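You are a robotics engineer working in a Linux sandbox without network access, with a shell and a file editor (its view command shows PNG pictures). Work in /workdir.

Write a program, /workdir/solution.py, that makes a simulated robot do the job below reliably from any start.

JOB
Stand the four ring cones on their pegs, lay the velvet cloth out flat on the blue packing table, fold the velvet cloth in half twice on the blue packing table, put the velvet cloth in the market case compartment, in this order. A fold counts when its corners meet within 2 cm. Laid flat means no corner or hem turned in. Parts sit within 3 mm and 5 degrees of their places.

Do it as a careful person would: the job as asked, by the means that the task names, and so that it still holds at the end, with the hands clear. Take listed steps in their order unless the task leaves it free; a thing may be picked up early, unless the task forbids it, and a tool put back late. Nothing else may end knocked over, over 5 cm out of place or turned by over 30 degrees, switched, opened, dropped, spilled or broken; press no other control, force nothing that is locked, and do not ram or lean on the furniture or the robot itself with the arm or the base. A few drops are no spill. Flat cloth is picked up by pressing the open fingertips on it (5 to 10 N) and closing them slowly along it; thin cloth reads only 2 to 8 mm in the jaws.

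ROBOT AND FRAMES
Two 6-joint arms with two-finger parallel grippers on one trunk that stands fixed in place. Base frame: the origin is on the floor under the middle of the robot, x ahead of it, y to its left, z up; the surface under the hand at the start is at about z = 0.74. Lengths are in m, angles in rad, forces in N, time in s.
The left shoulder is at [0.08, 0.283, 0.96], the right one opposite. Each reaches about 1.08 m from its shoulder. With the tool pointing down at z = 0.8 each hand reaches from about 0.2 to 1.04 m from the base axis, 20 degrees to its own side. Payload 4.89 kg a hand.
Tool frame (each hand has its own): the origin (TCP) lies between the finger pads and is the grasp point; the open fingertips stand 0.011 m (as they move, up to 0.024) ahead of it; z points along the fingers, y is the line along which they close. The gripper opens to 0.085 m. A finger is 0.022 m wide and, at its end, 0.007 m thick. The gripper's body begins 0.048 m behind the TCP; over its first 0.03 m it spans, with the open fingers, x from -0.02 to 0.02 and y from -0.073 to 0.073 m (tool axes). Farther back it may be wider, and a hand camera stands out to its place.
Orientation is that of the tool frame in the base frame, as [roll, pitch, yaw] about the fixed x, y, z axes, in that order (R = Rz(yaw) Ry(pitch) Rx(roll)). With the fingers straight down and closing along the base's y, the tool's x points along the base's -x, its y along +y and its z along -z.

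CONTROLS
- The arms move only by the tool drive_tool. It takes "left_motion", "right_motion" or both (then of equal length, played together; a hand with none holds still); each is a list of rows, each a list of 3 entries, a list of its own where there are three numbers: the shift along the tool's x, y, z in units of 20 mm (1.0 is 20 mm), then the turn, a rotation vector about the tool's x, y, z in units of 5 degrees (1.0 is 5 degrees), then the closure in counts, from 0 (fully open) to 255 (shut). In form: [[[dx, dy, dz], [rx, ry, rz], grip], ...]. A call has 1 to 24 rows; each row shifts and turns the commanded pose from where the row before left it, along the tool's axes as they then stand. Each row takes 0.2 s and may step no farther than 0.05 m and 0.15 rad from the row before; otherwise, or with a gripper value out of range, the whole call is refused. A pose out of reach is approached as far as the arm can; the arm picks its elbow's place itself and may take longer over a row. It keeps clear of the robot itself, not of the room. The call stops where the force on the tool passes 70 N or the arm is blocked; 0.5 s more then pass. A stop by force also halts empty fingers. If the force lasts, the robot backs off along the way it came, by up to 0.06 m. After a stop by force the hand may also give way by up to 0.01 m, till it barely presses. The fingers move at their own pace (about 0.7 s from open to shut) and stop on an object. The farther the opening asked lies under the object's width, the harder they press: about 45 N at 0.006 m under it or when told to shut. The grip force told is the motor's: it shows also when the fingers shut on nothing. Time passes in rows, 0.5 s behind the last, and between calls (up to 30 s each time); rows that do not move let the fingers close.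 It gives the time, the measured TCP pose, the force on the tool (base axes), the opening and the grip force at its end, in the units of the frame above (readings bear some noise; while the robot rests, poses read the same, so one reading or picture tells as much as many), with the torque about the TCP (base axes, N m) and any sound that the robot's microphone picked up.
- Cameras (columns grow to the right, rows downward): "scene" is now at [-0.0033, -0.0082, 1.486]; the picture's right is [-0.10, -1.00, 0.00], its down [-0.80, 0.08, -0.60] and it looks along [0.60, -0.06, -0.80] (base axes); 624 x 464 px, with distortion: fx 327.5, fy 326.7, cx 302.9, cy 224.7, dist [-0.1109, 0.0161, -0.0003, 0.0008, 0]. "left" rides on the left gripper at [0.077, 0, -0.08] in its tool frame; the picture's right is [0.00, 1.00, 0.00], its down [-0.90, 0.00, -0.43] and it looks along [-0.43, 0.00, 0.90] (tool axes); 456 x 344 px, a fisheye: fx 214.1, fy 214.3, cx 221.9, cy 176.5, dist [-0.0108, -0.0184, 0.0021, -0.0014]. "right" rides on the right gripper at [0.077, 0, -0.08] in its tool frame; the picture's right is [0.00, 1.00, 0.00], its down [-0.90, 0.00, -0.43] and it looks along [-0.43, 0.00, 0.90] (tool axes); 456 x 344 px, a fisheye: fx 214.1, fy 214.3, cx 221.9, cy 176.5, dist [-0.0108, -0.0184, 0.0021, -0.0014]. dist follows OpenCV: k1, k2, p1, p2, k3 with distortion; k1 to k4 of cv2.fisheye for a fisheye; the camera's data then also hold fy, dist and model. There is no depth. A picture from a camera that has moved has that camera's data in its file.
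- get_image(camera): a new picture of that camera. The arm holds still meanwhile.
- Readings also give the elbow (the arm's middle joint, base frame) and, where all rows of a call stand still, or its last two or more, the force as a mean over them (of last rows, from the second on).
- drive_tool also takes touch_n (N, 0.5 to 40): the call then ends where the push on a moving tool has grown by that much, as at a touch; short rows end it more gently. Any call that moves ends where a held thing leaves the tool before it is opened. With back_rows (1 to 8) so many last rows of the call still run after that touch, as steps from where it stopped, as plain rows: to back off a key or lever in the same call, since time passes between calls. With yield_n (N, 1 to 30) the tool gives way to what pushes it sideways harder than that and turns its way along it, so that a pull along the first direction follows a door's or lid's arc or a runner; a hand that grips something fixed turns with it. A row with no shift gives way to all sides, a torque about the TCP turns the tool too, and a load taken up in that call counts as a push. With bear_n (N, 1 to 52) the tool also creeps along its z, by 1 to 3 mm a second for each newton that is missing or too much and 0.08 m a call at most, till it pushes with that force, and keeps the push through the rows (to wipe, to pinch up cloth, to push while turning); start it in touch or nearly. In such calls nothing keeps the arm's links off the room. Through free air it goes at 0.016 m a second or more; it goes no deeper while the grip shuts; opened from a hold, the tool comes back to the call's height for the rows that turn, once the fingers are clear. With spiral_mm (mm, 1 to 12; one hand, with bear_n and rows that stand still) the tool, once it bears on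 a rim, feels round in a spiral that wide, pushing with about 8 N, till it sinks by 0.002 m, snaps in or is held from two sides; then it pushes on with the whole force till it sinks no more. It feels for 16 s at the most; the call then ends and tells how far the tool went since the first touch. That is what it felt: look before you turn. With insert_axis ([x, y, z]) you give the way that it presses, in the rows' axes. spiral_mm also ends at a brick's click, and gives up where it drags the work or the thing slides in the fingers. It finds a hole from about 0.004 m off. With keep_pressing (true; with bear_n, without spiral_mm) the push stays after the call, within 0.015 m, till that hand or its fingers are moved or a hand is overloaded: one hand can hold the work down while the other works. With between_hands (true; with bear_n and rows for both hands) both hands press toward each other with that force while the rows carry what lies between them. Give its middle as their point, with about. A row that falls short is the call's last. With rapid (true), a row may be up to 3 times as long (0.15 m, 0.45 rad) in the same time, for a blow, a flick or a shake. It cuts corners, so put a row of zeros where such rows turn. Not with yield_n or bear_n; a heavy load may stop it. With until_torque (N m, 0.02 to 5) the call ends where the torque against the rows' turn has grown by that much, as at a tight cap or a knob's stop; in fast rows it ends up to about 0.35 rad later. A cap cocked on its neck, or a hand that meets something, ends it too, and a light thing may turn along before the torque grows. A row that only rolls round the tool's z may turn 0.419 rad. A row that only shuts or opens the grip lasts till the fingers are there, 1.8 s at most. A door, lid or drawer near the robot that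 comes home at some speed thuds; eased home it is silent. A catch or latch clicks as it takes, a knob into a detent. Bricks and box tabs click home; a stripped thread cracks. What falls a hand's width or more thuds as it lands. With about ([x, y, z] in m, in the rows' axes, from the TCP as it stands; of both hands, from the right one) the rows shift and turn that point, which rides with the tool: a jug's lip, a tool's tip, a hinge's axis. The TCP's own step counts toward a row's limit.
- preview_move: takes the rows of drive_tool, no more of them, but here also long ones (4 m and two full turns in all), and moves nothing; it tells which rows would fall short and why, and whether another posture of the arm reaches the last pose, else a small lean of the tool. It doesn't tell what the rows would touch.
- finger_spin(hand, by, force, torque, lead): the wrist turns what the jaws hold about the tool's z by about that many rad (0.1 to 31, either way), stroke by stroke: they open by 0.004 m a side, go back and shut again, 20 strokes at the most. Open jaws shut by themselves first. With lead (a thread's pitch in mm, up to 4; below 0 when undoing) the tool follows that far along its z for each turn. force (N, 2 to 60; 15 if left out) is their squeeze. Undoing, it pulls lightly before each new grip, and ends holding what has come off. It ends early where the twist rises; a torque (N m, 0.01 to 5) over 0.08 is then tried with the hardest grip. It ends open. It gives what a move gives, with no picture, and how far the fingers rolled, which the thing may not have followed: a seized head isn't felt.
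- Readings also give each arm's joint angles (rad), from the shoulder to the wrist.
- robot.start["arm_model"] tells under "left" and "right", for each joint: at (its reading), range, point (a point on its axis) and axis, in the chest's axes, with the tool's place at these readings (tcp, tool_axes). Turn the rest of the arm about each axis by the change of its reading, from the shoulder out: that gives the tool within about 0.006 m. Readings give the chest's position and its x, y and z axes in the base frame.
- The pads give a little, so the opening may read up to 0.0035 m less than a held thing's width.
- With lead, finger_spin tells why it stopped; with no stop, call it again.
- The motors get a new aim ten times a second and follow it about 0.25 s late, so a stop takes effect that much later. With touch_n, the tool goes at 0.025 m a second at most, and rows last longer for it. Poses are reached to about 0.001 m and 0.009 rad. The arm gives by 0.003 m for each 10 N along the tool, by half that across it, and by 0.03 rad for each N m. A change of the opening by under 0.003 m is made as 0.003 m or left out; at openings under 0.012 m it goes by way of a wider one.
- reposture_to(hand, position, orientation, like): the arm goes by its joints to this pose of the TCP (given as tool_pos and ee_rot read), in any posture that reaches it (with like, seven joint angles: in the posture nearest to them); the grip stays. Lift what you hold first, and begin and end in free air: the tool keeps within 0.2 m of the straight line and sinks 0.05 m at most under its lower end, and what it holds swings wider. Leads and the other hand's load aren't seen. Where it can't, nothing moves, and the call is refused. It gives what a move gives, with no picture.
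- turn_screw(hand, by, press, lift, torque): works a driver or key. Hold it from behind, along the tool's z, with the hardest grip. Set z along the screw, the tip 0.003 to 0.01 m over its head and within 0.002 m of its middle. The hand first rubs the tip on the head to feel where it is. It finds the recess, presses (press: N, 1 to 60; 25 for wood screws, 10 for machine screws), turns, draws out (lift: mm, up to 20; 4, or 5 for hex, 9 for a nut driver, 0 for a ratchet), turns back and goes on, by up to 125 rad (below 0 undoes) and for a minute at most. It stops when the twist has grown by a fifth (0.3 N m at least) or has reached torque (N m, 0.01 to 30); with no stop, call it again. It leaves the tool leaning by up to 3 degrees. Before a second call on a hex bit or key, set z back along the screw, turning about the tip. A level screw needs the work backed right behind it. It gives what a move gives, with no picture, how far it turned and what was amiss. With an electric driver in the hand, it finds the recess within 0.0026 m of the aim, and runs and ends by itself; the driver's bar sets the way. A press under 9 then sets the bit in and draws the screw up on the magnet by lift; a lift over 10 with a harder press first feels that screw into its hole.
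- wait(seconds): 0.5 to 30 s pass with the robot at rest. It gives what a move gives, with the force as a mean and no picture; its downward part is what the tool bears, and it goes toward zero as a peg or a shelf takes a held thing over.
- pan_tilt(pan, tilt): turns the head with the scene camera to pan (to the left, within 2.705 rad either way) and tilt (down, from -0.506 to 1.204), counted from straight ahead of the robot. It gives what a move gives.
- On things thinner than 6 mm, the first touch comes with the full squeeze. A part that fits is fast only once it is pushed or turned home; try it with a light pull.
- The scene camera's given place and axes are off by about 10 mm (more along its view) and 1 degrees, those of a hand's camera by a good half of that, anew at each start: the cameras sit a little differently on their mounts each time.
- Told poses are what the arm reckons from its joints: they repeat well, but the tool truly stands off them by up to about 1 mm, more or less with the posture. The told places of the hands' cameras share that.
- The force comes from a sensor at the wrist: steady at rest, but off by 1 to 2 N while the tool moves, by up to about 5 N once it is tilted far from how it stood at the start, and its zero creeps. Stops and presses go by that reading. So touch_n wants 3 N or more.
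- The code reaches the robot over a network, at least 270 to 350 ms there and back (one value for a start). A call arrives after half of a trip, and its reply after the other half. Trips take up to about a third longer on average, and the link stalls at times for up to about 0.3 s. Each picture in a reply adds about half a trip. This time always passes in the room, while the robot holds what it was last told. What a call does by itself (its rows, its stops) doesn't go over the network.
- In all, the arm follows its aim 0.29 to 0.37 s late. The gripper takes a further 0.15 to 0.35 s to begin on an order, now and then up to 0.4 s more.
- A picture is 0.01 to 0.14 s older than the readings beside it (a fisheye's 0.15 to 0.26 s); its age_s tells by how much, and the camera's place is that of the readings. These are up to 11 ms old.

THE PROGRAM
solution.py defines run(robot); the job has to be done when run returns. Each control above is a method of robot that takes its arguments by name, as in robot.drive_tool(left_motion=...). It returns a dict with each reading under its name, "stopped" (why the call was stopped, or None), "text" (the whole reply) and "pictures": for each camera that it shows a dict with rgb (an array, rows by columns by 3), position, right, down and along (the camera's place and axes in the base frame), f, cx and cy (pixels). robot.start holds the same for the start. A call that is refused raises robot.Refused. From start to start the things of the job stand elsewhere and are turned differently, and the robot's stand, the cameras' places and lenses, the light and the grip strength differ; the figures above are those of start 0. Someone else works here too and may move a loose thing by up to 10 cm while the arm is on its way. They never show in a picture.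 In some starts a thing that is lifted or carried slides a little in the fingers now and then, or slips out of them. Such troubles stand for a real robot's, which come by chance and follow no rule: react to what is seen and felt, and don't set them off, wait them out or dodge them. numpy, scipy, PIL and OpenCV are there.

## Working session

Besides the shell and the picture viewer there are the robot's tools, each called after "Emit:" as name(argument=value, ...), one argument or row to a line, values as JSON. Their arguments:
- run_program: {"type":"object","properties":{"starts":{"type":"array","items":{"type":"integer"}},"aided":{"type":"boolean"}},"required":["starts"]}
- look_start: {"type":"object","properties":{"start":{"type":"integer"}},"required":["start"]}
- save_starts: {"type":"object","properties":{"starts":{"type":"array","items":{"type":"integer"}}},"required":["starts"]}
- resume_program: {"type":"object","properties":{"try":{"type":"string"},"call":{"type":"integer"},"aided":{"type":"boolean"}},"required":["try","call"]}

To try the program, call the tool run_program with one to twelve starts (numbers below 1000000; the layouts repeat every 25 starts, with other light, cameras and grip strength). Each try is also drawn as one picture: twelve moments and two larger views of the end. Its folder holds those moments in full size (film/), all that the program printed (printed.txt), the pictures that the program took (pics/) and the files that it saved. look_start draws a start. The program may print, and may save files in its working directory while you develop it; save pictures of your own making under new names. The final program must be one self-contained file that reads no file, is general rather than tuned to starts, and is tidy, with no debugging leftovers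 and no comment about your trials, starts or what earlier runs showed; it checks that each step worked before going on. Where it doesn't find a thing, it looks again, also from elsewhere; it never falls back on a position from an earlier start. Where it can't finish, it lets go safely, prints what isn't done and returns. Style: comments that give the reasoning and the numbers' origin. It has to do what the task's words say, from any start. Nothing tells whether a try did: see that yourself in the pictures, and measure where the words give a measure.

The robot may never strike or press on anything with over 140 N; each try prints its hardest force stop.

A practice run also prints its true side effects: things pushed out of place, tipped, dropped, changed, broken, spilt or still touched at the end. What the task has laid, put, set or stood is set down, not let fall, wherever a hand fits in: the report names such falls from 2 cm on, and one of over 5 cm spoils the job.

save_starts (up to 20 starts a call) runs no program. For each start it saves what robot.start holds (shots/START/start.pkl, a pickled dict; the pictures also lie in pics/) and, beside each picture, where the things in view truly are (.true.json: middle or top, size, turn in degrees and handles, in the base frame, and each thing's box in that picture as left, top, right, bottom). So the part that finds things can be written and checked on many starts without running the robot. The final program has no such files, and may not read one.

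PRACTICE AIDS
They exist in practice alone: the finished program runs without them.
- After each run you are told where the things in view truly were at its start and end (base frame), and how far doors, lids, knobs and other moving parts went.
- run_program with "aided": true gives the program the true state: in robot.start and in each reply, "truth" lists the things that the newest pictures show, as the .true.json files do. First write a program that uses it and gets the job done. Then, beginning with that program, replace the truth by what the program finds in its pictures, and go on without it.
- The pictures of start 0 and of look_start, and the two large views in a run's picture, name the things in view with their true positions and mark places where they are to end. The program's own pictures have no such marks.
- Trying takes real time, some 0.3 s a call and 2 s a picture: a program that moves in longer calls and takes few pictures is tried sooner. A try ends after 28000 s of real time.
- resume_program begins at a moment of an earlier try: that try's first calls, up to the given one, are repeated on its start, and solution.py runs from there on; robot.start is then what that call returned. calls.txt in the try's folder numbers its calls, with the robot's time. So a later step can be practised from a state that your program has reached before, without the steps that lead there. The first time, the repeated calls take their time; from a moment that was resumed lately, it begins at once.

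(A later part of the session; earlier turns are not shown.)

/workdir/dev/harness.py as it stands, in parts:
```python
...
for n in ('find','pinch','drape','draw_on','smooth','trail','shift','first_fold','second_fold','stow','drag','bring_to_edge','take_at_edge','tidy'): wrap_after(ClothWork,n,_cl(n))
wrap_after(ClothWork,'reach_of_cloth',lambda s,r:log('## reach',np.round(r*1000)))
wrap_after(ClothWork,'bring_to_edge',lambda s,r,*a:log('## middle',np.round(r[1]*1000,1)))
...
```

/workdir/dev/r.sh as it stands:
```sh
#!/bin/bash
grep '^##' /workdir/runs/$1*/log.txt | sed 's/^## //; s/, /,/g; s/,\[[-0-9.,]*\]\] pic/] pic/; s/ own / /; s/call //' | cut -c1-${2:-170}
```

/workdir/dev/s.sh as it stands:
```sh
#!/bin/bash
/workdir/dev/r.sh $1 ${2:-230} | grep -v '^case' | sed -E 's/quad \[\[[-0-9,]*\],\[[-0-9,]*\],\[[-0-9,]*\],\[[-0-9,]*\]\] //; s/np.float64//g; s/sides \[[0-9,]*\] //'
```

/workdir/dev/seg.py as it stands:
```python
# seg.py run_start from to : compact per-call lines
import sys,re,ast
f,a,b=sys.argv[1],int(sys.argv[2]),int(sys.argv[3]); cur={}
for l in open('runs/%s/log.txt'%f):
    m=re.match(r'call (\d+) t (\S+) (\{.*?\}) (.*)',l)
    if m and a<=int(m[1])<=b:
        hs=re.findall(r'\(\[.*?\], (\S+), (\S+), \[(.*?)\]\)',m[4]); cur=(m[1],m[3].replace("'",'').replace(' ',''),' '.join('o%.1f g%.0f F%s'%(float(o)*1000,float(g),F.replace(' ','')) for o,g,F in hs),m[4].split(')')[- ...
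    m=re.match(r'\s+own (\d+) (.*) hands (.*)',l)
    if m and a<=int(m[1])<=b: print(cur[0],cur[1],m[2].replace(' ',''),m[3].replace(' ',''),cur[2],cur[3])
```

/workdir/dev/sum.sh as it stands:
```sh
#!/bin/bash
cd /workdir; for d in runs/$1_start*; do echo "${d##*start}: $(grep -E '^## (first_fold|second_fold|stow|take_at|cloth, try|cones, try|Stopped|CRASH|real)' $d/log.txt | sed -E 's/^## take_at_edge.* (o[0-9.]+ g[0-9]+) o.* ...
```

Emit:
run_program(
  starts=[27,28,29,31,34,35,38,41,42,44,48,49],
  aided=true,
)

```text
start 27: the program ran to its end; ended at 692 s after 288 calls; force stops 0; side effects: none; picture: runs/055_start27/film.png
truly, at the start (base frame, m): market case middle [0.619, 0.114, 0.756], turned -133.0 degrees; ring cone middle [0.862, 0.078, 0.786], turned 135.0 degrees; ring cone middle [0.816, 0.033, 0.786], turned 135.0 degrees; ring cone middle [0.771, -0.012, 0.786], turned 135.0 degrees; ring cone middle [0.725, -0.057, 0.786], turned 135.0 degrees; velvet cloth middle [0.949, 0.301, 0.755], its own corners [[0.97, 0.364, 0.741], [0.883, 0.323, 0.741], [0.879, 0.163, 0.741], [1.029, 0.34, 0.741]], 35% lying open; blue packing table top [0.902, 0.23, 0.74], turned 135.0 degrees; market case compartment top [0.593, 0.085, 0.746], turned -133.0 degrees; grey cone board middle [0.794, 0.011, 0.743], turned -135.0 degrees
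truly, at the end (base frame, m): market case middle [0.617, 0.112, 0.756], turned -133.0 degrees; ring cone middle [0.626, 0.237, 0.786], turned -175.0 degrees; ring cone middle [0.664, 0.201, 0.786], turned -136.0 degrees; ring cone middle [0.702, 0.166, 0.786], turned -135.0 degrees; ring cone middle [0.741, 0.131, 0.786], turned 144.0 degrees; velvet cloth middle [0.588, 0.082, 0.752], its own corners [[0.492, 0.091, 0.756], [0.493, 0.098, 0.747], [0.489, 0.095, 0.748], [0.492, 0.094, 0.751]], 24% lying open; blue packing table top [0.902, 0.23, 0.74], turned 135.0 degrees; market case compartment top [0.59, 0.083, 0.746], turned -133.0 degrees; grey cone board middle [0.796, 0.009, 0.743], turned -134.0 degrees
The cones are on their pegs, and the cloth lies folded twice in the compartment.

start 28: the program ran to its end; ended at 745 s after 291 calls; force stops 0; side effects: none; picture: runs/055_start28/film.png
truly, at the start (base frame, m): market case middle [0.611, 0.132, 0.756], turned -137.0 degrees; ring cone middle [0.868, 0.091, 0.786], turned 140.0 degrees; ring cone middle [0.827, 0.042, 0.786], turned 140.0 degrees; ring cone middle [0.786, -0.007, 0.786], turned 140.0 degrees; ring cone middle [0.745, -0.056, 0.786], turned 140.0 degrees; velvet cloth middle [0.949, 0.301, 0.755], its own corners [[0.97, 0.364, 0.741], [0.883, 0.323, 0.741], [0.879, 0.163, 0.741], [1.029, 0.34, 0.741]], 35% lying open; blue packing table top [0.902, 0.23, 0.74], turned 135.0 degrees; market case compartment top [0.583, 0.105, 0.746], turned -137.0 degrees; grey cone board middle [0.807, 0.017, 0.743], turned -130.0 degrees
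truly, at the end (base frame, m): market case middle [0.604, 0.136, 0.756], turned -135.0 degrees; ring cone middle [0.618, 0.26, 0.786], turned 172.0 degrees; ring cone middle [0.655, 0.224, 0.786], turned 128.0 degrees; ring cone middle [0.692, 0.187, 0.786], turned 132.0 degrees; ring cone middle [0.729, 0.151, 0.786], turned 141.0 degrees; velvet cloth middle [0.576, 0.11, 0.752], its own corners [[0.482, 0.116, 0.756], [0.477, 0.122, 0.747], [0.476, 0.121, 0.75], [0.482, 0.116, 0.752]], 25% lying open; blue packing table top [0.902, 0.23, 0.74], turned 135.0 degrees; market case compartment top [0.577, 0.108, 0.746], turned -135.0 degrees; grey cone board middle [0.807, 0.017, 0.743], turned -130.0 degrees
The cones are on their pegs, and the cloth lies folded twice in the compartment.

start 29: the program ran to its end; ended at 633 s after 279 calls; force stops 0; side effects: none; picture: runs/055_start29/film.png
truly, at the start (base frame, m): market case middle [0.619, 0.106, 0.756], turned -137.0 degrees; ring cone middle [0.921, 0.118, 0.786], turned 144.0 degrees; ring cone middle [0.884, 0.066, 0.786], turned 144.0 degrees; ring cone middle [0.846, 0.014, 0.786], turned 144.0 degrees; ring cone middle [0.809, -0.038, 0.786], turned 144.0 degrees; velvet cloth middle [0.949, 0.301, 0.755], its own corners [[0.97, 0.364, 0.741], [0.883, 0.323, 0.741], [0.879, 0.163, 0.741], [1.029, 0.34, 0.741]], 35% lying open; blue packing table top [0.902, 0.23, 0.74], turned 135.0 degrees; market case compartment top [0.59, 0.079, 0.746], turned -137.0 degrees
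truly, at the end (base frame, m): market case middle [0.61, 0.11, 0.756], turned -135.0 degrees; ring cone middle [0.625, 0.235, 0.786], turned -94.0 degrees; ring cone middle [0.661, 0.198, 0.786], turned 136.0 degrees; ring cone middle [0.697, 0.161, 0.786], turned 135.0 degrees; ring cone middle [0.734, 0.124, 0.786], turned 142.0 degrees; velvet cloth middle [0.578, 0.085, 0.752], its own corners [[0.483, 0.096, 0.754], [0.482, 0.102, 0.747], [0.479, 0.101, 0.748], [0.484, 0.099, 0.75]], 25% lying open; blue packing table top [0.902, 0.23, 0.74], turned 135.0 degrees; market case compartment top [0.582, 0.083, 0.746], turned -135.0 degrees; grey cone board middle [0.865, 0.04, 0.743], turned -126.0 degrees
The cones are on their pegs, and the cloth lies folded twice in the compartment.

start 31: the program ran to its end; ended at 649 s after 275 calls; force stops 0; side effects: none; picture: runs/055_start31/film.png
truly, at the start (base frame, m): market case middle [0.632, 0.122, 0.756], turned -138.0 degrees; ring cone middle [0.857, 0.073, 0.786], turned 143.0 degrees; ring cone middle [0.819, 0.022, 0.786], turned 143.0 degrees; ring cone middle [0.781, -0.029, 0.786], turned 143.0 degrees; ring cone middle [0.743, -0.081, 0.786], turned 143.0 degrees; velvet cloth middle [0.949, 0.301, 0.755], its own corners [[0.97, 0.364, 0.741], [0.883, 0.323, 0.741], [0.879, 0.163, 0.741], [1.029, 0.34, 0.741]], 35% lying open; blue packing table top [0.902, 0.23, 0.74], turned 135.0 degrees; market case compartment top [0.603, 0.096, 0.746], turned -138.0 degrees; grey cone board middle [0.8, -0.004, 0.743], turned -127.0 degrees
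truly, at the end (base frame, m): market case middle [0.633, 0.125, 0.756], turned -138.0 degrees; ring cone middle [0.653, 0.249, 0.786], turned 174.0 degrees; ring cone middle [0.688, 0.21, 0.786], turned 134.0 degrees; ring cone middle [0.723, 0.171, 0.786], turned 133.0 degrees; ring cone middle [0.758, 0.133, 0.786], turned 143.0 degrees; velvet cloth middle [0.603, 0.1, 0.751], its own corners [[0.509, 0.117, 0.752], [0.505, 0.12, 0.747], [0.502, 0.116, 0.748], [0.51, 0.118, 0.75]], 26% lying open; blue packing table top [0.902, 0.23, 0.74], turned 135.0 degrees; market case compartment top [0.604, 0.099, 0.746], turned -138.0 degrees; grey cone board middle [0.8, -0.004, 0.743], turned -127.0 degrees
The cones are on their pegs, and the cloth lies folded twice in the compartment.

start 34: the program ran to its end; ended at 640 s after 266 calls; force stops 0; side effects: none; picture: runs/055_start34/film.png
truly, at the start (base frame, m): market case middle [0.61, 0.112, 0.756], turned -140.0 degrees; ring cone middle [0.88, 0.115, 0.786], turned 136.0 degrees; ring cone middle [0.836, 0.069, 0.786], turned 136.0 degrees; ring cone middle [0.791, 0.023, 0.786], turned 136.0 degrees; ring cone middle [0.747, -0.023, 0.786], turned 136.0 degrees; velvet cloth middle [0.949, 0.301, 0.755], its own corners [[0.97, 0.364, 0.741], [0.883, 0.323, 0.741], [0.879, 0.163, 0.741], [1.029, 0.34, 0.741]], 35% lying open; blue packing table top [0.902, 0.23, 0.74], turned 135.0 degrees; market case compartment top [0.58, 0.087, 0.746], turned -140.0 degrees; grey cone board middle [0.814, 0.046, 0.743], turned -134.0 degrees
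truly, at the end (base frame, m): market case middle [0.607, 0.117, 0.756], turned -138.0 degrees; ring cone middle [0.629, 0.241, 0.786], turned -152.0 degrees; ring cone middle [0.663, 0.202, 0.786], turned 138.0 degrees; ring cone middle [0.698, 0.163, 0.786], turned 138.0 degrees; ring cone middle [0.732, 0.124, 0.786], turned 138.0 degrees; velvet cloth middle [0.577, 0.093, 0.751], its own corners [[0.483, 0.108, 0.761], [0.478, 0.113, 0.747], [0.476, 0.11, 0.75], [0.486, 0.108, 0.758]], 26% lying open; blue packing table top [0.902, 0.23, 0.74], turned 135.0 degrees; market case compartment top [0.578, 0.091, 0.746], turned -138.0 degrees; grey cone board middle [0.814, 0.046, 0.743], turned -134.0 degrees
The cones are on their pegs, and the cloth lies folded twice in the compartment.

start 35: the program ran to its end; ended at 815 s after 323 calls; force stops 0; side effects: none; picture: runs/055_start35/film.png
truly, at the start (base frame, m): market case middle [0.62, 0.135, 0.756], turned -137.0 degrees; ring cone middle [0.881, 0.029, 0.786], turned 121.0 degrees; ring cone middle [0.826, -0.003, 0.786], turned 121.0 degrees; ring cone middle [0.771, -0.036, 0.786], turned 121.0 degrees; ring cone middle [0.716, -0.069, 0.786], turned 121.0 degrees; velvet cloth middle [0.949, 0.301, 0.755], its own corners [[0.97, 0.364, 0.741], [0.883, 0.323, 0.741], [0.879, 0.163, 0.741], [1.029, 0.34, 0.741]], 35% lying open; blue packing table top [0.902, 0.23, 0.74], turned 135.0 degrees; market case compartment top [0.592, 0.109, 0.746], turned -137.0 degrees; grey cone board middle [0.799, -0.02, 0.743], turned -149.0 degrees
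truly, at the end (base frame, m): market case middle [0.616, 0.135, 0.756], turned -136.0 degrees; ring cone middle [0.633, 0.259, 0.786], turned -110.0 degrees; ring cone middle [0.669, 0.222, 0.786], turned -46.0 degrees; ring cone middle [0.705, 0.185, 0.786], turned -148.0 degrees; ring cone middle [0.741, 0.148, 0.786], turned 121.0 degrees; velvet cloth middle [0.585, 0.111, 0.752], its own corners [[0.491, 0.121, 0.755], [0.488, 0.128, 0.747], [0.485, 0.125, 0.748], [0.492, 0.124, 0.75]], 25% lying open; blue packing table top [0.902, 0.23, 0.74], turned 135.0 degrees; market case compartment top [0.588, 0.108, 0.746], turned -136.0 degrees; grey cone board middle [0.8, -0.022, 0.743], turned -147.0 degrees
cones, trying again: something slipped from the fingers
cones, trying again: something slipped from the fingers
The cones are on their pegs, and the cloth lies folded twice in the compartment.

start 38: the program ran to its end; ended at 1027 s after 418 calls; force stops 0; side effects: none; picture: runs/055_start38/film.png
truly, at the start (base frame, m): market case middle [0.635, 0.139, 0.756], turned -129.0 degrees; ring cone middle [0.876, 0.061, 0.786], turned 123.0 degrees; ring cone middle [0.822, 0.026, 0.786], turned 123.0 degrees; ring cone middle [0.768, -0.009, 0.786], turned 123.0 degrees; ring cone middle [0.715, -0.044, 0.786], turned 123.0 degrees; velvet cloth middle [0.949, 0.301, 0.755], its own corners [[0.97, 0.364, 0.741], [0.883, 0.323, 0.741], [0.879, 0.163, 0.741], [1.029, 0.34, 0.741]], 35% lying open; blue packing table top [0.902, 0.23, 0.74], turned 135.0 degrees; market case compartment top [0.61, 0.109, 0.746], turned -129.0 degrees; grey cone board middle [0.795, 0.008, 0.743], turned -147.0 degrees
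truly, at the end (base frame, m): market case middle [0.635, 0.135, 0.756], turned -130.0 degrees; ring cone middle [0.639, 0.261, 0.786], turned -98.0 degrees; ring cone middle [0.678, 0.227, 0.786], turned 130.0 degrees; ring cone middle [0.718, 0.193, 0.786], turned 132.0 degrees; ring cone middle [0.758, 0.16, 0.786], turned 132.0 degrees; velvet cloth middle [0.605, 0.104, 0.753], its own corners [[0.507, 0.115, 0.749], [0.511, 0.116, 0.755], [0.516, 0.113, 0.761], [0.52, 0.114, 0.767]], 24% lying open; blue packing table top [0.902, 0.23, 0.74], turned 135.0 degrees; market case compartment top [0.61, 0.106, 0.746], turned -130.0 degrees; grey cone board middle [0.796, 0.008, 0.743], turned -144.0 degrees
The cones are on their pegs, and the cloth lies folded twice in the compartment.

start 41: the program ran to its end; ended at 670 s after 276 calls; force stops 0; side effects: none; picture: runs/055_start41/film.png
truly, at the start (base frame, m): market case middle [0.638, 0.148, 0.756], turned -136.0 degrees; ring cone middle [0.89, 0.094, 0.786], turned 133.0 degrees; ring cone middle [0.843, 0.051, 0.786], turned 133.0 degrees; ring cone middle [0.796, 0.007, 0.786], turned 133.0 degrees; ring cone middle [0.749, -0.036, 0.786], turned 133.0 degrees; velvet cloth middle [0.949, 0.301, 0.755], its own corners [[0.97, 0.364, 0.741], [0.883, 0.323, 0.741], [0.879, 0.163, 0.741], [1.029, 0.34, 0.741]], 35% lying open; blue packing table top [0.902, 0.23, 0.74], turned 135.0 degrees; market case compartment top [0.61, 0.121, 0.746], turned -136.0 degrees; grey cone board middle [0.82, 0.029, 0.743], turned -137.0 degrees
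truly, at the end (base frame, m): market case middle [0.64, 0.152, 0.756], turned -136.0 degrees; ring cone middle [0.656, 0.276, 0.786], turned 173.0 degrees; ring cone middle [0.693, 0.239, 0.786], turned 134.0 degrees; ring cone middle [0.729, 0.202, 0.786], turned 133.0 degrees; ring cone middle [0.764, 0.164, 0.786], turned 133.0 degrees; velvet cloth middle [0.612, 0.128, 0.754], its own corners [[0.528, 0.154, 0.751], [0.51, 0.147, 0.747], [0.507, 0.144, 0.749], [0.603, 0.141, 0.761]], 26% lying open; blue packing table top [0.902, 0.23, 0.74], turned 135.0 degrees; market case compartment top [0.612, 0.125, 0.746], turned -136.0 degrees; grey cone board middle [0.82, 0.029, 0.743], turned -137.0 degrees
The cones are on their pegs, and the cloth lies folded twice in the compartment.

start 42: the program ran to its end; ended at 698 s after 284 calls; force stops 0; side effects: none; picture: runs/055_start42/film.png
truly, at the start (base frame, m): market case middle [0.627, 0.116, 0.756], turned -134.0 degrees; ring cone middle [0.833, 0.08, 0.786], turned 132.0 degrees; ring cone middle [0.785, 0.037, 0.786], turned 132.0 degrees; ring cone middle [0.737, -0.006, 0.786], turned 132.0 degrees; ring cone middle [0.689, -0.048, 0.786], turned 132.0 degrees; velvet cloth middle [0.949, 0.301, 0.755], its own corners [[0.97, 0.364, 0.741], [0.883, 0.323, 0.741], [0.879, 0.163, 0.741], [1.029, 0.34, 0.741]], 35% lying open; blue packing table top [0.902, 0.23, 0.74], turned 135.0 degrees; market case compartment top [0.6, 0.088, 0.746], turned -134.0 degrees; grey cone board middle [0.761, 0.016, 0.743], turned -138.0 degrees
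truly, at the end (base frame, m): market case middle [0.629, 0.117, 0.756], turned -134.0 degrees; ring cone middle [0.642, 0.242, 0.786], turned 171.0 degrees; ring cone middle [0.679, 0.206, 0.786], turned -139.0 degrees; ring cone middle [0.716, 0.169, 0.786], turned -137.0 degrees; ring cone middle [0.753, 0.133, 0.786], turned 132.0 degrees; velvet cloth middle [0.6, 0.091, 0.752], its own corners [[0.505, 0.099, 0.756], [0.502, 0.106, 0.747], [0.499, 0.103, 0.748], [0.506, 0.102, 0.751]], 25% lying open; blue packing table top [0.902, 0.23, 0.74], turned 135.0 degrees; market case compartment top [0.602, 0.09, 0.746], turned -134.0 degrees; grey cone board middle [0.762, 0.012, 0.743], turned -137.0 degrees
The cones are on their pegs, and the cloth lies folded twice in the compartment.

start 44: the program ran to its end; ended at 726 s after 295 calls; force stops 0; side effects: none; picture: runs/055_start44/film.png
truly, at the start (base frame, m): market case middle [0.603, 0.124, 0.756], turned -134.0 degrees; ring cone middle [0.882, 0.034, 0.786], turned 110.0 degrees; ring cone middle [0.822, 0.012, 0.786], turned 110.0 degrees; ring cone middle [0.762, -0.011, 0.786], turned 110.0 degrees; ring cone middle [0.702, -0.033, 0.786], turned 110.0 degrees; velvet cloth middle [0.949, 0.301, 0.755], its own corners [[0.97, 0.364, 0.741], [0.883, 0.323, 0.741], [0.879, 0.163, 0.741], [1.029, 0.34, 0.741]], 35% lying open; blue packing table top [0.902, 0.23, 0.74], turned 135.0 degrees; market case compartment top [0.576, 0.096, 0.746], turned -134.0 degrees; grey cone board middle [0.792, 0.001, 0.743], turned -160.0 degrees
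truly, at the end (base frame, m): market case middle [0.602, 0.13, 0.756], turned -133.0 degrees; ring cone middle [0.688, 0.184, 0.786], turned 111.0 degrees; ring cone middle [0.727, 0.149, 0.786], turned 111.0 degrees; ring cone middle [0.612, 0.255, 0.786], turned 129.0 degrees; ring cone middle [0.65, 0.219, 0.786], turned 71.0 degrees; velvet cloth middle [0.575, 0.104, 0.751], its own corners [[0.48, 0.108, 0.754], [0.475, 0.112, 0.747], [0.472, 0.11, 0.748], [0.482, 0.109, 0.752]], 27% lying open; blue packing table top [0.902, 0.23, 0.74], turned 135.0 degrees; market case compartment top [0.576, 0.101, 0.746], turned -133.0 degrees; grey cone board middle [0.792, 0.0, 0.743], turned -159.0 degrees
The cones are on their pegs, and the cloth lies folded twice in the compartment.

start 48: the program ran to its end; ended at 829 s after 349 calls; force stops 0; side effects: none; picture: runs/055_start48/film.png
truly, at the start (base frame, m): market case middle [0.654, 0.142, 0.756], turned -136.0 degrees; ring cone middle [0.857, 0.074, 0.786], turned 127.0 degrees; ring cone middle [0.806, 0.036, 0.786], turned 127.0 degrees; ring cone middle [0.754, -0.003, 0.786], turned 127.0 degrees; ring cone middle [0.703, -0.041, 0.786], turned 127.0 degrees; velvet cloth middle [0.949, 0.301, 0.755], its own corners [[0.97, 0.364, 0.741], [0.883, 0.323, 0.741], [0.879, 0.163, 0.741], [1.029, 0.34, 0.741]], 35% lying open; blue packing table top [0.902, 0.23, 0.74], turned 135.0 degrees; market case compartment top [0.626, 0.115, 0.746], turned -136.0 degrees; grey cone board middle [0.78, 0.017, 0.743], turned -143.0 degrees
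truly, at the end (base frame, m): market case middle [0.658, 0.144, 0.756], turned -137.0 degrees; ring cone middle [0.677, 0.268, 0.786], turned 177.0 degrees; ring cone middle [0.712, 0.23, 0.786], turned -144.0 degrees; ring cone middle [0.748, 0.192, 0.786], turned -144.0 degrees; ring cone middle [0.783, 0.155, 0.786], turned 126.0 degrees; velvet cloth middle [0.628, 0.121, 0.751], its own corners [[0.536, 0.136, 0.753], [0.531, 0.139, 0.747], [0.528, 0.138, 0.748], [0.537, 0.136, 0.75]], 26% lying open; blue packing table top [0.902, 0.23, 0.74], turned 135.0 degrees; market case compartment top [0.63, 0.118, 0.746], turned -137.0 degrees; grey cone board middle [0.784, 0.021, 0.743], turned -137.0 degrees
The cones are on their pegs, and the cloth lies folded twice in the compartment.

start 49: the program ran to its end; ended at 680 s after 289 calls; force stops 0; side effects: none; picture: runs/055_start49/film.png
truly, at the start (base frame, m): market case middle [0.645, 0.174, 0.756], turned -134.0 degrees; ring cone middle [0.829, 0.111, 0.786], turned 139.0 degrees; ring cone middle [0.786, 0.063, 0.786], turned 139.0 degrees; ring cone middle [0.744, 0.015, 0.786], turned 139.0 degrees; ring cone middle [0.702, -0.033, 0.786], turned 139.0 degrees; velvet cloth middle [0.949, 0.301, 0.755], its own corners [[0.97, 0.364, 0.741], [0.883, 0.323, 0.741], [0.879, 0.163, 0.741], [1.029, 0.34, 0.741]], 35% lying open; blue packing table top [0.902, 0.23, 0.74], turned 135.0 degrees; market case compartment top [0.618, 0.146, 0.746], turned -134.0 degrees; grey cone board middle [0.765, 0.039, 0.743], turned -131.0 degrees
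truly, at the end (base frame, m): market case middle [0.643, 0.179, 0.756], turned -133.0 degrees; ring cone middle [0.653, 0.303, 0.786], turned 178.0 degrees; ring cone middle [0.691, 0.268, 0.786], turned 130.0 degrees; ring cone middle [0.729, 0.232, 0.786], turned -69.0 degrees; ring cone middle [0.767, 0.198, 0.786], turned 149.0 degrees; velvet cloth middle [0.615, 0.152, 0.751], its own corners [[0.519, 0.159, 0.758], [0.516, 0.16, 0.747], [0.515, 0.159, 0.75], [0.52, 0.161, 0.752]], 26% lying open; blue packing table top [0.902, 0.23, 0.74], turned 135.0 degrees; market case compartment top [0.617, 0.15, 0.746], turned -133.0 degrees; grey cone board middle [0.766, 0.038, 0.743], turned -129.0 degrees
cones, trying again: something slipped from the fingers
The cones are on their pegs, and the cloth lies folded twice in the compartment.
```

```bash
cd /workdir; dev/sum.sh 055; for d in runs/055*; do grep '^## reach' $d/log.txt | tr -d '\n' | sed 's/## reach//g; s/\.//g'; echo; done
```

```text
27: fir@201 [6, 13]|o2.2 g35|sec@227 16 l6|o4.1 g36|sto@255 12 l7|real 1435 t 691.4|
28: fir@214 [7, 8]|o2.3 g26|sec@239 9 l6|o5.3 g3|sto@271 12 l9|real 1743 t 744.8|
29: fir@197 [7, 9]|o2.3 g33|sec@222 10 l5|o3.9 g33|sto@259 9 l6|real 1399 t 632.8|
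31: fir@202 [4, 10]|o2.4 g43|sec@227 9 l8|o4.1 g43|sto@255 8 l8|real 1447 t 649.3|
34: fir@191 [8, 12]|o2.4 g32|sec@216 20 l14|o4 g33|sto@246 15 l9|real 1413 t 639.9|
35: ! something slipped from the fingers|! something slipped from the fingers|fir@239 [4, 12]|o2.4 g28|sec@264 12 l7|o4 g28|sto@294 12 l9|real 1720 t 815.3|
38: fir@336 [2, 8]|o2.3 g37|sec@361 28 l13|o4.2 g37|sto@389 21 l13|real 2125 t 1026.4|
41: fir@191 [10, 10]|o2 g30|sec@226 87 l87|o3.3 g30|sto@256 97 l96|real 1442 t 669.7|
42: fir@200 [6, 13]|o2.7 g28|sec@225 13 l7|o3.9 g27|sto@255 11 l8|real 1529 t 698|
44: fir@201 [6, 12]|o2.9 g22|sec@226 10 l9|o5.8 g3|sto@266 10 l9|real 1612 t 725.4|
48: fir@254 [9, 10]|o2.5 g37|sec@280 9 l9|o3.9 g37|sto@316 10 l9|real 1774 t 829.2|
49: ! something slipped from the fingers|fir@205 [8, 11]|o2.4 g27|sec@230 15 l4|o4.3 g27|sto@260 11 l6|real 1456 t 679.6|
 [153 153 167 162] [136 135 147 143]
 [158 148 150 157] [138 134 135 141]
 [156 150 171 159] [136 134 154 137]
 [157 151 157 170] [137 136 141 148]
 [160 156 172 149] [140 142 157 133]
 [155 150 146 145] [138 135 131 129]
 [161 147 153 140] [141 133 138 123]
 [153 153 163 154] [138 133 145 139]
 [154 152 167 154] [137 134 148 134]
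 [152 146 164 155] [136 135 146 136]
 [167 157 140 153] [159 137 126 135]
 [156 149 154 151] [138 134 137 136]
```

```bash
cd /workdir; dev/s.sh 055_start41 170 | sed -n '/^draw_on/,/^second_fold/p' | grep -v '^board\|^survey\|^pinch pose' | cut -c1-150; python3 dev/seg.py 055_start41 214 226 | cut -c1-170
```

```text
draw_on 150 [[308,-317,1],[12,-316,1],[7,-20,2],[286,-28,22]] open 0.98 top 0.762 
find 153 [[308,-317,1],[12,-316,1],[7,-20,2],[286,-28,22]] open 0.98 top 0.762 miss 0.018 area 0.08
smooth 160 [[311,-312,1],[17,-313,1],[7,-18,1],[298,-18,3]] open 0.99 top 0.748 
smooth 168 [[306,-305,1],[13,-310,1],[4,-16,1],[294,-12,5]] open 0.98 top 0.747 
find 171 [[306,-305,1],[13,-310,1],[4,-16,1],[294,-12,5]] open 0.98 top 0.747 miss 0.008 area 0.0854
find 173 [[306,-305,1],[13,-310,1],[4,-16,1],[294,-12,5]] open 0.98 top 0.747 miss 0.009 area 0.0858
spread 0.232 False 177
reach [153. 153. 163. 154.]
reach [138. 133. 145. 139.]
pinch 185 [[307,-290,1],[9,-291,1],[2,-35,1],[293,-30,5]] open 0.88 top 0.762 o2.0 g30 o2.0 g30
first_fold 191 [[305,-50,1],[14,-54,2],[4,-51,4],[297,-51,8]] open 0.52 top 0.752 GAPS [10.0,10.0]
find 194 [[305,-50,1],[14,-54,2],[4,-51,4],[297,-51,8]] open 0.52 top 0.752 miss 0.149 area 0.0440 p
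drag 204 [[419,22,1],[405,-251,2],[403,-258,4],[419,14,7]] open 0.5 top 0.764 
find 206 [[419,22,1],[405,-251,2],[403,-258,4],[419,14,7]] open 0.5 top 0.764 miss 0.149 area 0.0407 
drag 212 [[437,13,1],[430,-252,2],[429,-260,4],[438,5,7]] open 0.5 top 0.767 
find 214 [[437,13,1],[430,-252,2],[429,-260,4],[438,5,7]] open 0.5 top 0.767 miss 0.147 area 0.0411 p
bring_to_edge 214 [[437,13,1],[430,-252,2],[429,-260,4],[438,5,7]] open 0.5 top 0.767 
middle [  17.2 -131.3]
take_at_edge 221 [[437,13,1],[430,-252,2],[429,-260,4],[438,5,7]] open 0.5 top 0.767 o2.0 g30 o85.1 g0
second_fold 226 [[433,-243,5],[431,-253,1],[430,-260,2],[488,-195,3]] open 0.26 top 0.768 GAP3d 87 level 87
215 {} [[437,13,1],[430,-252,2],[429,-260,4],[438,5,7]] [[501,41,123],[-146,-171,310]] o40.5 g0 F-0.6,0.7,-0.1 
217 {} [[437,13,1],[430,-252,2],[429,-260,4],[438,5,7]] [[501,76,-1],[-146,-171,310]] o40.5 g0 F0.9,1.0,1.5 
218 {touch_n:5} [[437,13,1],[430,-252,2],[429,-260,4],[438,5,7]] [[501,36,0],[-146,-171,310]] o40.0 g0 F0.7,0.5,2.3 
219 {} [[437,13,1],[430,-252,2],[429,-260,4],[438,5,7]] [[501,37,3],[-146,-171,310]] o14.1 g0 F0.7,1.2,1.1 
220 {} [[437,13,1],[430,-252,2],[429,-260,4],[438,5,7]] [[500,38,4],[-146,-171,310]] o4.8 g1 F-2.6,2.3,-0.6 
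221 {} [[437,13,1],[430,-252,2],[429,-260,4],[438,5,7]] [[500,38,4],[-146,-171,310]] o2.0 g30 F-2.7,1.3,2.5 
222 {} [[435,-112,132],[431,-253,2],[429,-260,4],[436,-132,117]] [[497,-120,158],[-146,-171,310]] o1.5 g30 F-0.9,-0.2,-0.4 
223 {} [[432,-251,17],[430,-253,2],[429,-260,4],[488,-195,4]] [[494,-262,43],[-146,-171,310]] o1.5 g30 F-0.6,-0.3,0.3 
224 {} [[433,-243,5],[431,-253,1],[430,-260,2],[488,-195,3]] [[494,-261,43],[-146,-171,310]] o23.5 g0 F-0.7,-0.4,0.4 
225 {} [[433,-243,5],[431,-253,1],[430,-260,2],[488,-195,3]] [[494,-281,37],[-146,-171,310]] o23.5 g0 F-1.2,-0.6,0.0 
226 {} [[433,-243,5],[431,-253,1],[430,-260,2],[488,-195,3]] [[493,-280,103],[-146,-171,310]] o23.5 g0 F-0.9,0.3,-0.9 
```

```bash
cd /workdir && dev/s.sh 055_start38 170 | sed -n '/^CONES DONE/,$p' | grep -v '^board\|^survey\|^pinch pose\|^reach\|^middle\|^bring' | cut -c1-128
```

```text
CONES DONE 96 t 215.7
find 100 [[791,-210,1],[700,-178,1],[585,-288,1],[816,-269,1]] open 0.35 top 0.788 miss 0.191 a
find 110 [[791,-210,1],[700,-178,1],[585,-288,1],[816,-269,1]] open 0.35 top 0.788 miss 0.193 a
find 112 [[791,-210,1],[700,-178,1],[585,-288,1],[816,-269,1]] open 0.35 top 0.788 miss 0.185 a
corners [([590,-288],90,(0.1)),([816,-268],102,(0.3)),([750,-151],117,(0.7)),([705,-179],138,(0.94)),([832,-207],128,(1.
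spread 0.192 False 115
pinch 121 [[791,-210,1],[700,-180,1],[601,-289,26],[799,-280,1]] open 0.29 top 0.789 o1.9 g37 o2.7 g37
spread 0.222 True 124
drape 133 [[261,-177,1],[-31,-165,-10],[-26,18,-111],[236,35,-95]] open 0.66 top 0.747 
find 135 [[261,-177,1],[-31,-165,-10],[-26,18,-111],[236,35,-95]] open 0.66 top 0.747 miss 0.114 area
find 153 [[261,-177,1],[-31,-165,-10],[-26,18,-111],[236,35,-95]] open 0.66 top 0.747 miss 0.114 area
draw_on 161 [[296,-316,1],[1,-314,1],[-4,-18,8],[276,-23,17]] open 0.98 top 0.757 
find 164 [[296,-316,1],[1,-314,1],[-4,-18,8],[276,-23,17]] open 0.98 top 0.757 miss 0.013 area 0.085
smooth 171 [[298,-312,1],[4,-311,1],[-4,-18,7],[277,-22,16]] open 1.0 top 0.756 
smooth 178 [[296,-309,1],[1,-310,1],[-6,-16,3],[275,-20,17]] open 0.99 top 0.757 
find 181 [[296,-309,1],[1,-310,1],[-6,-16,3],[275,-20,17]] open 0.99 top 0.757 miss 0.014 area 0.085
find 183 [[296,-309,1],[1,-310,1],[-6,-16,3],[275,-20,17]] open 0.99 top 0.757 miss 0.019 area 0.085
drag 189 [[327,-290,7],[76,-306,1],[71,-14,4],[351,-18,16]] open 0.98 top 0.763 
shift 189 [[327,-290,7],[76,-306,1],[71,-14,4],[351,-18,16]] open 0.98 top 0.763 
find 191 [[327,-290,7],[76,-306,1],[71,-14,4],[351,-18,16]] open 0.98 top 0.763 miss 0.020 area 0.0
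smooth 198 [[354,-313,7],[91,-322,1],[83,-29,4],[362,-30,17]] open 0.97 top 0.757 
find 201 [[354,-313,7],[91,-322,1],[83,-29,4],[362,-30,17]] open 0.97 top 0.757 miss 0.013 area 0.0
find 203 [[354,-313,7],[91,-322,1],[83,-29,4],[362,-30,17]] open 0.97 top 0.757 miss 0.020 area 0.0
smooth 210 [[356,-309,8],[94,-320,1],[83,-28,4],[365,-27,16]] open 1.0 top 0.756 
find 212 [[356,-309,8],[94,-320,1],[83,-28,4],[365,-27,16]] open 1.0 top 0.756 miss 0.013 area 0.08
find 214 [[356,-309,8],[94,-320,1],[83,-28,4],[365,-27,16]] open 1.0 top 0.756 miss 0.019 area 0.0
smooth 221 [[358,-306,9],[96,-318,1],[85,-25,4],[367,-24,16]] open 0.99 top 0.756 
find 223 [[358,-306,9],[96,-318,1],[85,-25,4],[367,-24,16]] open 0.99 top 0.756 miss 0.013 area 0.
find 225 [[358,-306,9],[96,-318,1],[85,-25,4],[367,-24,16]] open 0.99 top 0.756 miss 0.020 area 0.
smooth 232 [[361,-304,9],[99,-315,1],[88,-22,4],[369,-21,16]] open 0.97 top 0.756 
find 234 [[361,-304,9],[99,-315,1],[88,-22,4],[369,-21,16]] open 0.97 top 0.756 miss 0.013 area 0.
find 236 [[361,-304,9],[99,-315,1],[88,-22,4],[369,-21,16]] open 0.97 top 0.756 miss 0.019 area 0.
find 242 [[361,-304,9],[99,-315,1],[88,-22,4],[369,-21,16]] open 0.97 top 0.756 miss 0.019 area 0.
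corners [([90,-24],93,(0.12)),([105,-313],102,(0.24)),([375,-321],129,(0.89)),([376,-24],131,(0.93))]
spread 0.258 False 246
pinch 252 [[363,-301,7],[111,-299,1],[110,-33,1],[351,-15,16]] open 0.94 top 0.762 o2.3 g37 o2.3 g37
spread 0.255 False 255
drape 264 [[15,-219,1],[12,11,-51],[290,14,-69],[305,-191,17]] open 0.81 top 0.757 
find 266 [[15,-219,1],[12,11,-51],[290,14,-69],[305,-191,17]] open 0.81 top 0.757 miss 0.076 area 0.0650
find 272 [[15,-219,1],[12,11,-51],[290,14,-69],[305,-191,17]] open 0.81 top 0.757 miss 0.080 area 0.0649
draw_on 281 [[14,-323,1],[16,-31,1],[303,-24,1],[304,-307,17]] open 1.0 top 0.757 
find 284 [[14,-323,1],[16,-31,1],[303,-24,1],[304,-307,17]] open 1.0 top 0.757 miss 0.009 area 0.08
smooth 291 [[18,-317,1],[18,-29,1],[305,-21,1],[308,-301,17]] open 0.99 top 0.757 
smooth 298 [[15,-316,1],[16,-27,1],[301,-19,1],[305,-297,17]] open 1.0 top 0.757 
find 301 [[15,-316,1],[16,-27,1],[301,-19,1],[305,-297,17]] open 1.0 top 0.757 miss 0.012 area 0.08
find 303 [[15,-316,1],[16,-27,1],[301,-19,1],[305,-297,17]] open 1.0 top 0.757 miss 0.014 area 0.086
smooth 311 [[11,-313,1],[11,-24,1],[297,-15,1],[300,-293,17]] open 0.99 top 0.757 
find 314 [[11,-313,1],[11,-24,1],[297,-15,1],[300,-293,17]] open 0.99 top 0.757 miss 0.012 area 0.08
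find 316 [[11,-313,1],[11,-24,1],[297,-15,1],[300,-293,17]] open 0.99 top 0.757 miss 0.012 area 0.08
spread 0.236 False 320
pinch 330 [[10,-296,1],[9,-40,1],[298,-31,1],[300,-276,17]] open 0.88 top 0.758 o1.9 g37 o1.9 g38
first_fold 336 [[6,-53,4],[14,-52,5],[303,-53,2],[301,-51,1]] open 0.51 top 0.751 GAPS [2.0,8.0]
find 339 [[6,-53,4],[14,-52,5],[303,-53,2],[301,-51,1]] open 0.51 top 0.751 miss 0.145 area 0.0446 pi
drag 347 [[441,-269,5],[440,-262,5],[446,22,3],[446,22,1]] open 0.51 top 0.751 
find 349 [[441,-269,5],[440,-262,5],[446,22,3],[446,22,1]] open 0.51 top 0.751 miss 0.147 area 0.0416
take_at_edge 356 [[441,-269,5],[440,-262,5],[446,22,2],[446,22,1]] open 0.51 top 0.751 o2.3 g37 o85.1 g0
second_fold 361 [[441,-271,3],[440,-265,5],[445,-263,24],[449,-260,28]] open 0.26 top 0.768 GAP3d 28 level 13
find 363 [[441,-271,3],[440,-265,5],[445,-263,24],[449,-260,28]] open 0.26 top 0.768 miss 0.213
drag 370 [[455,24,1],[460,26,4],[464,23,22],[467,19,26]] open 0.27 top 0.766 
find 373 [[455,24,1],[460,26,4],[464,23,22],[467,19,26]] open 0.27 top 0.766 miss 0.227 area 0.0182 p
take_at_edge 382 [[455,24,4],[460,25,9],[461,27,11],[464,26,14]] open 0.27 top 0.754 o4.2 g37 o85.1 g0
stow 389 [[690,-61,10],[693,-63,15],[694,-68,22],[698,-71,27]] open 0.24 top 0.776 GAP3d 21 level 13
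find 391 [[690,-61,10],[693,-63,15],[694,-68,22],[698,-71,27]] open 0.24 top 0.776 miss 0.213 are
tidy 407 [[287,-60,9],[291,-62,15],[292,-68,21],[296,-70,27]] open 0.24 top 0.776 GAP3d 22 level 13
find 409 [[287,-60,9],[291,-62,15],[292,-68,21],[296,-70,27]] open 0.24 top 0.776 miss 0.212 area
tidy 413 [[287,-60,9],[291,-62,15],[292,-68,21],[296,-70,27]] open 0.24 top 0.776 GAP3d 22 level 13
CONES DONE 415 t 1022.2
The cones are on their pegs,and the cloth lies folded twice in the compartment.
real 2125 t 1026.4
```

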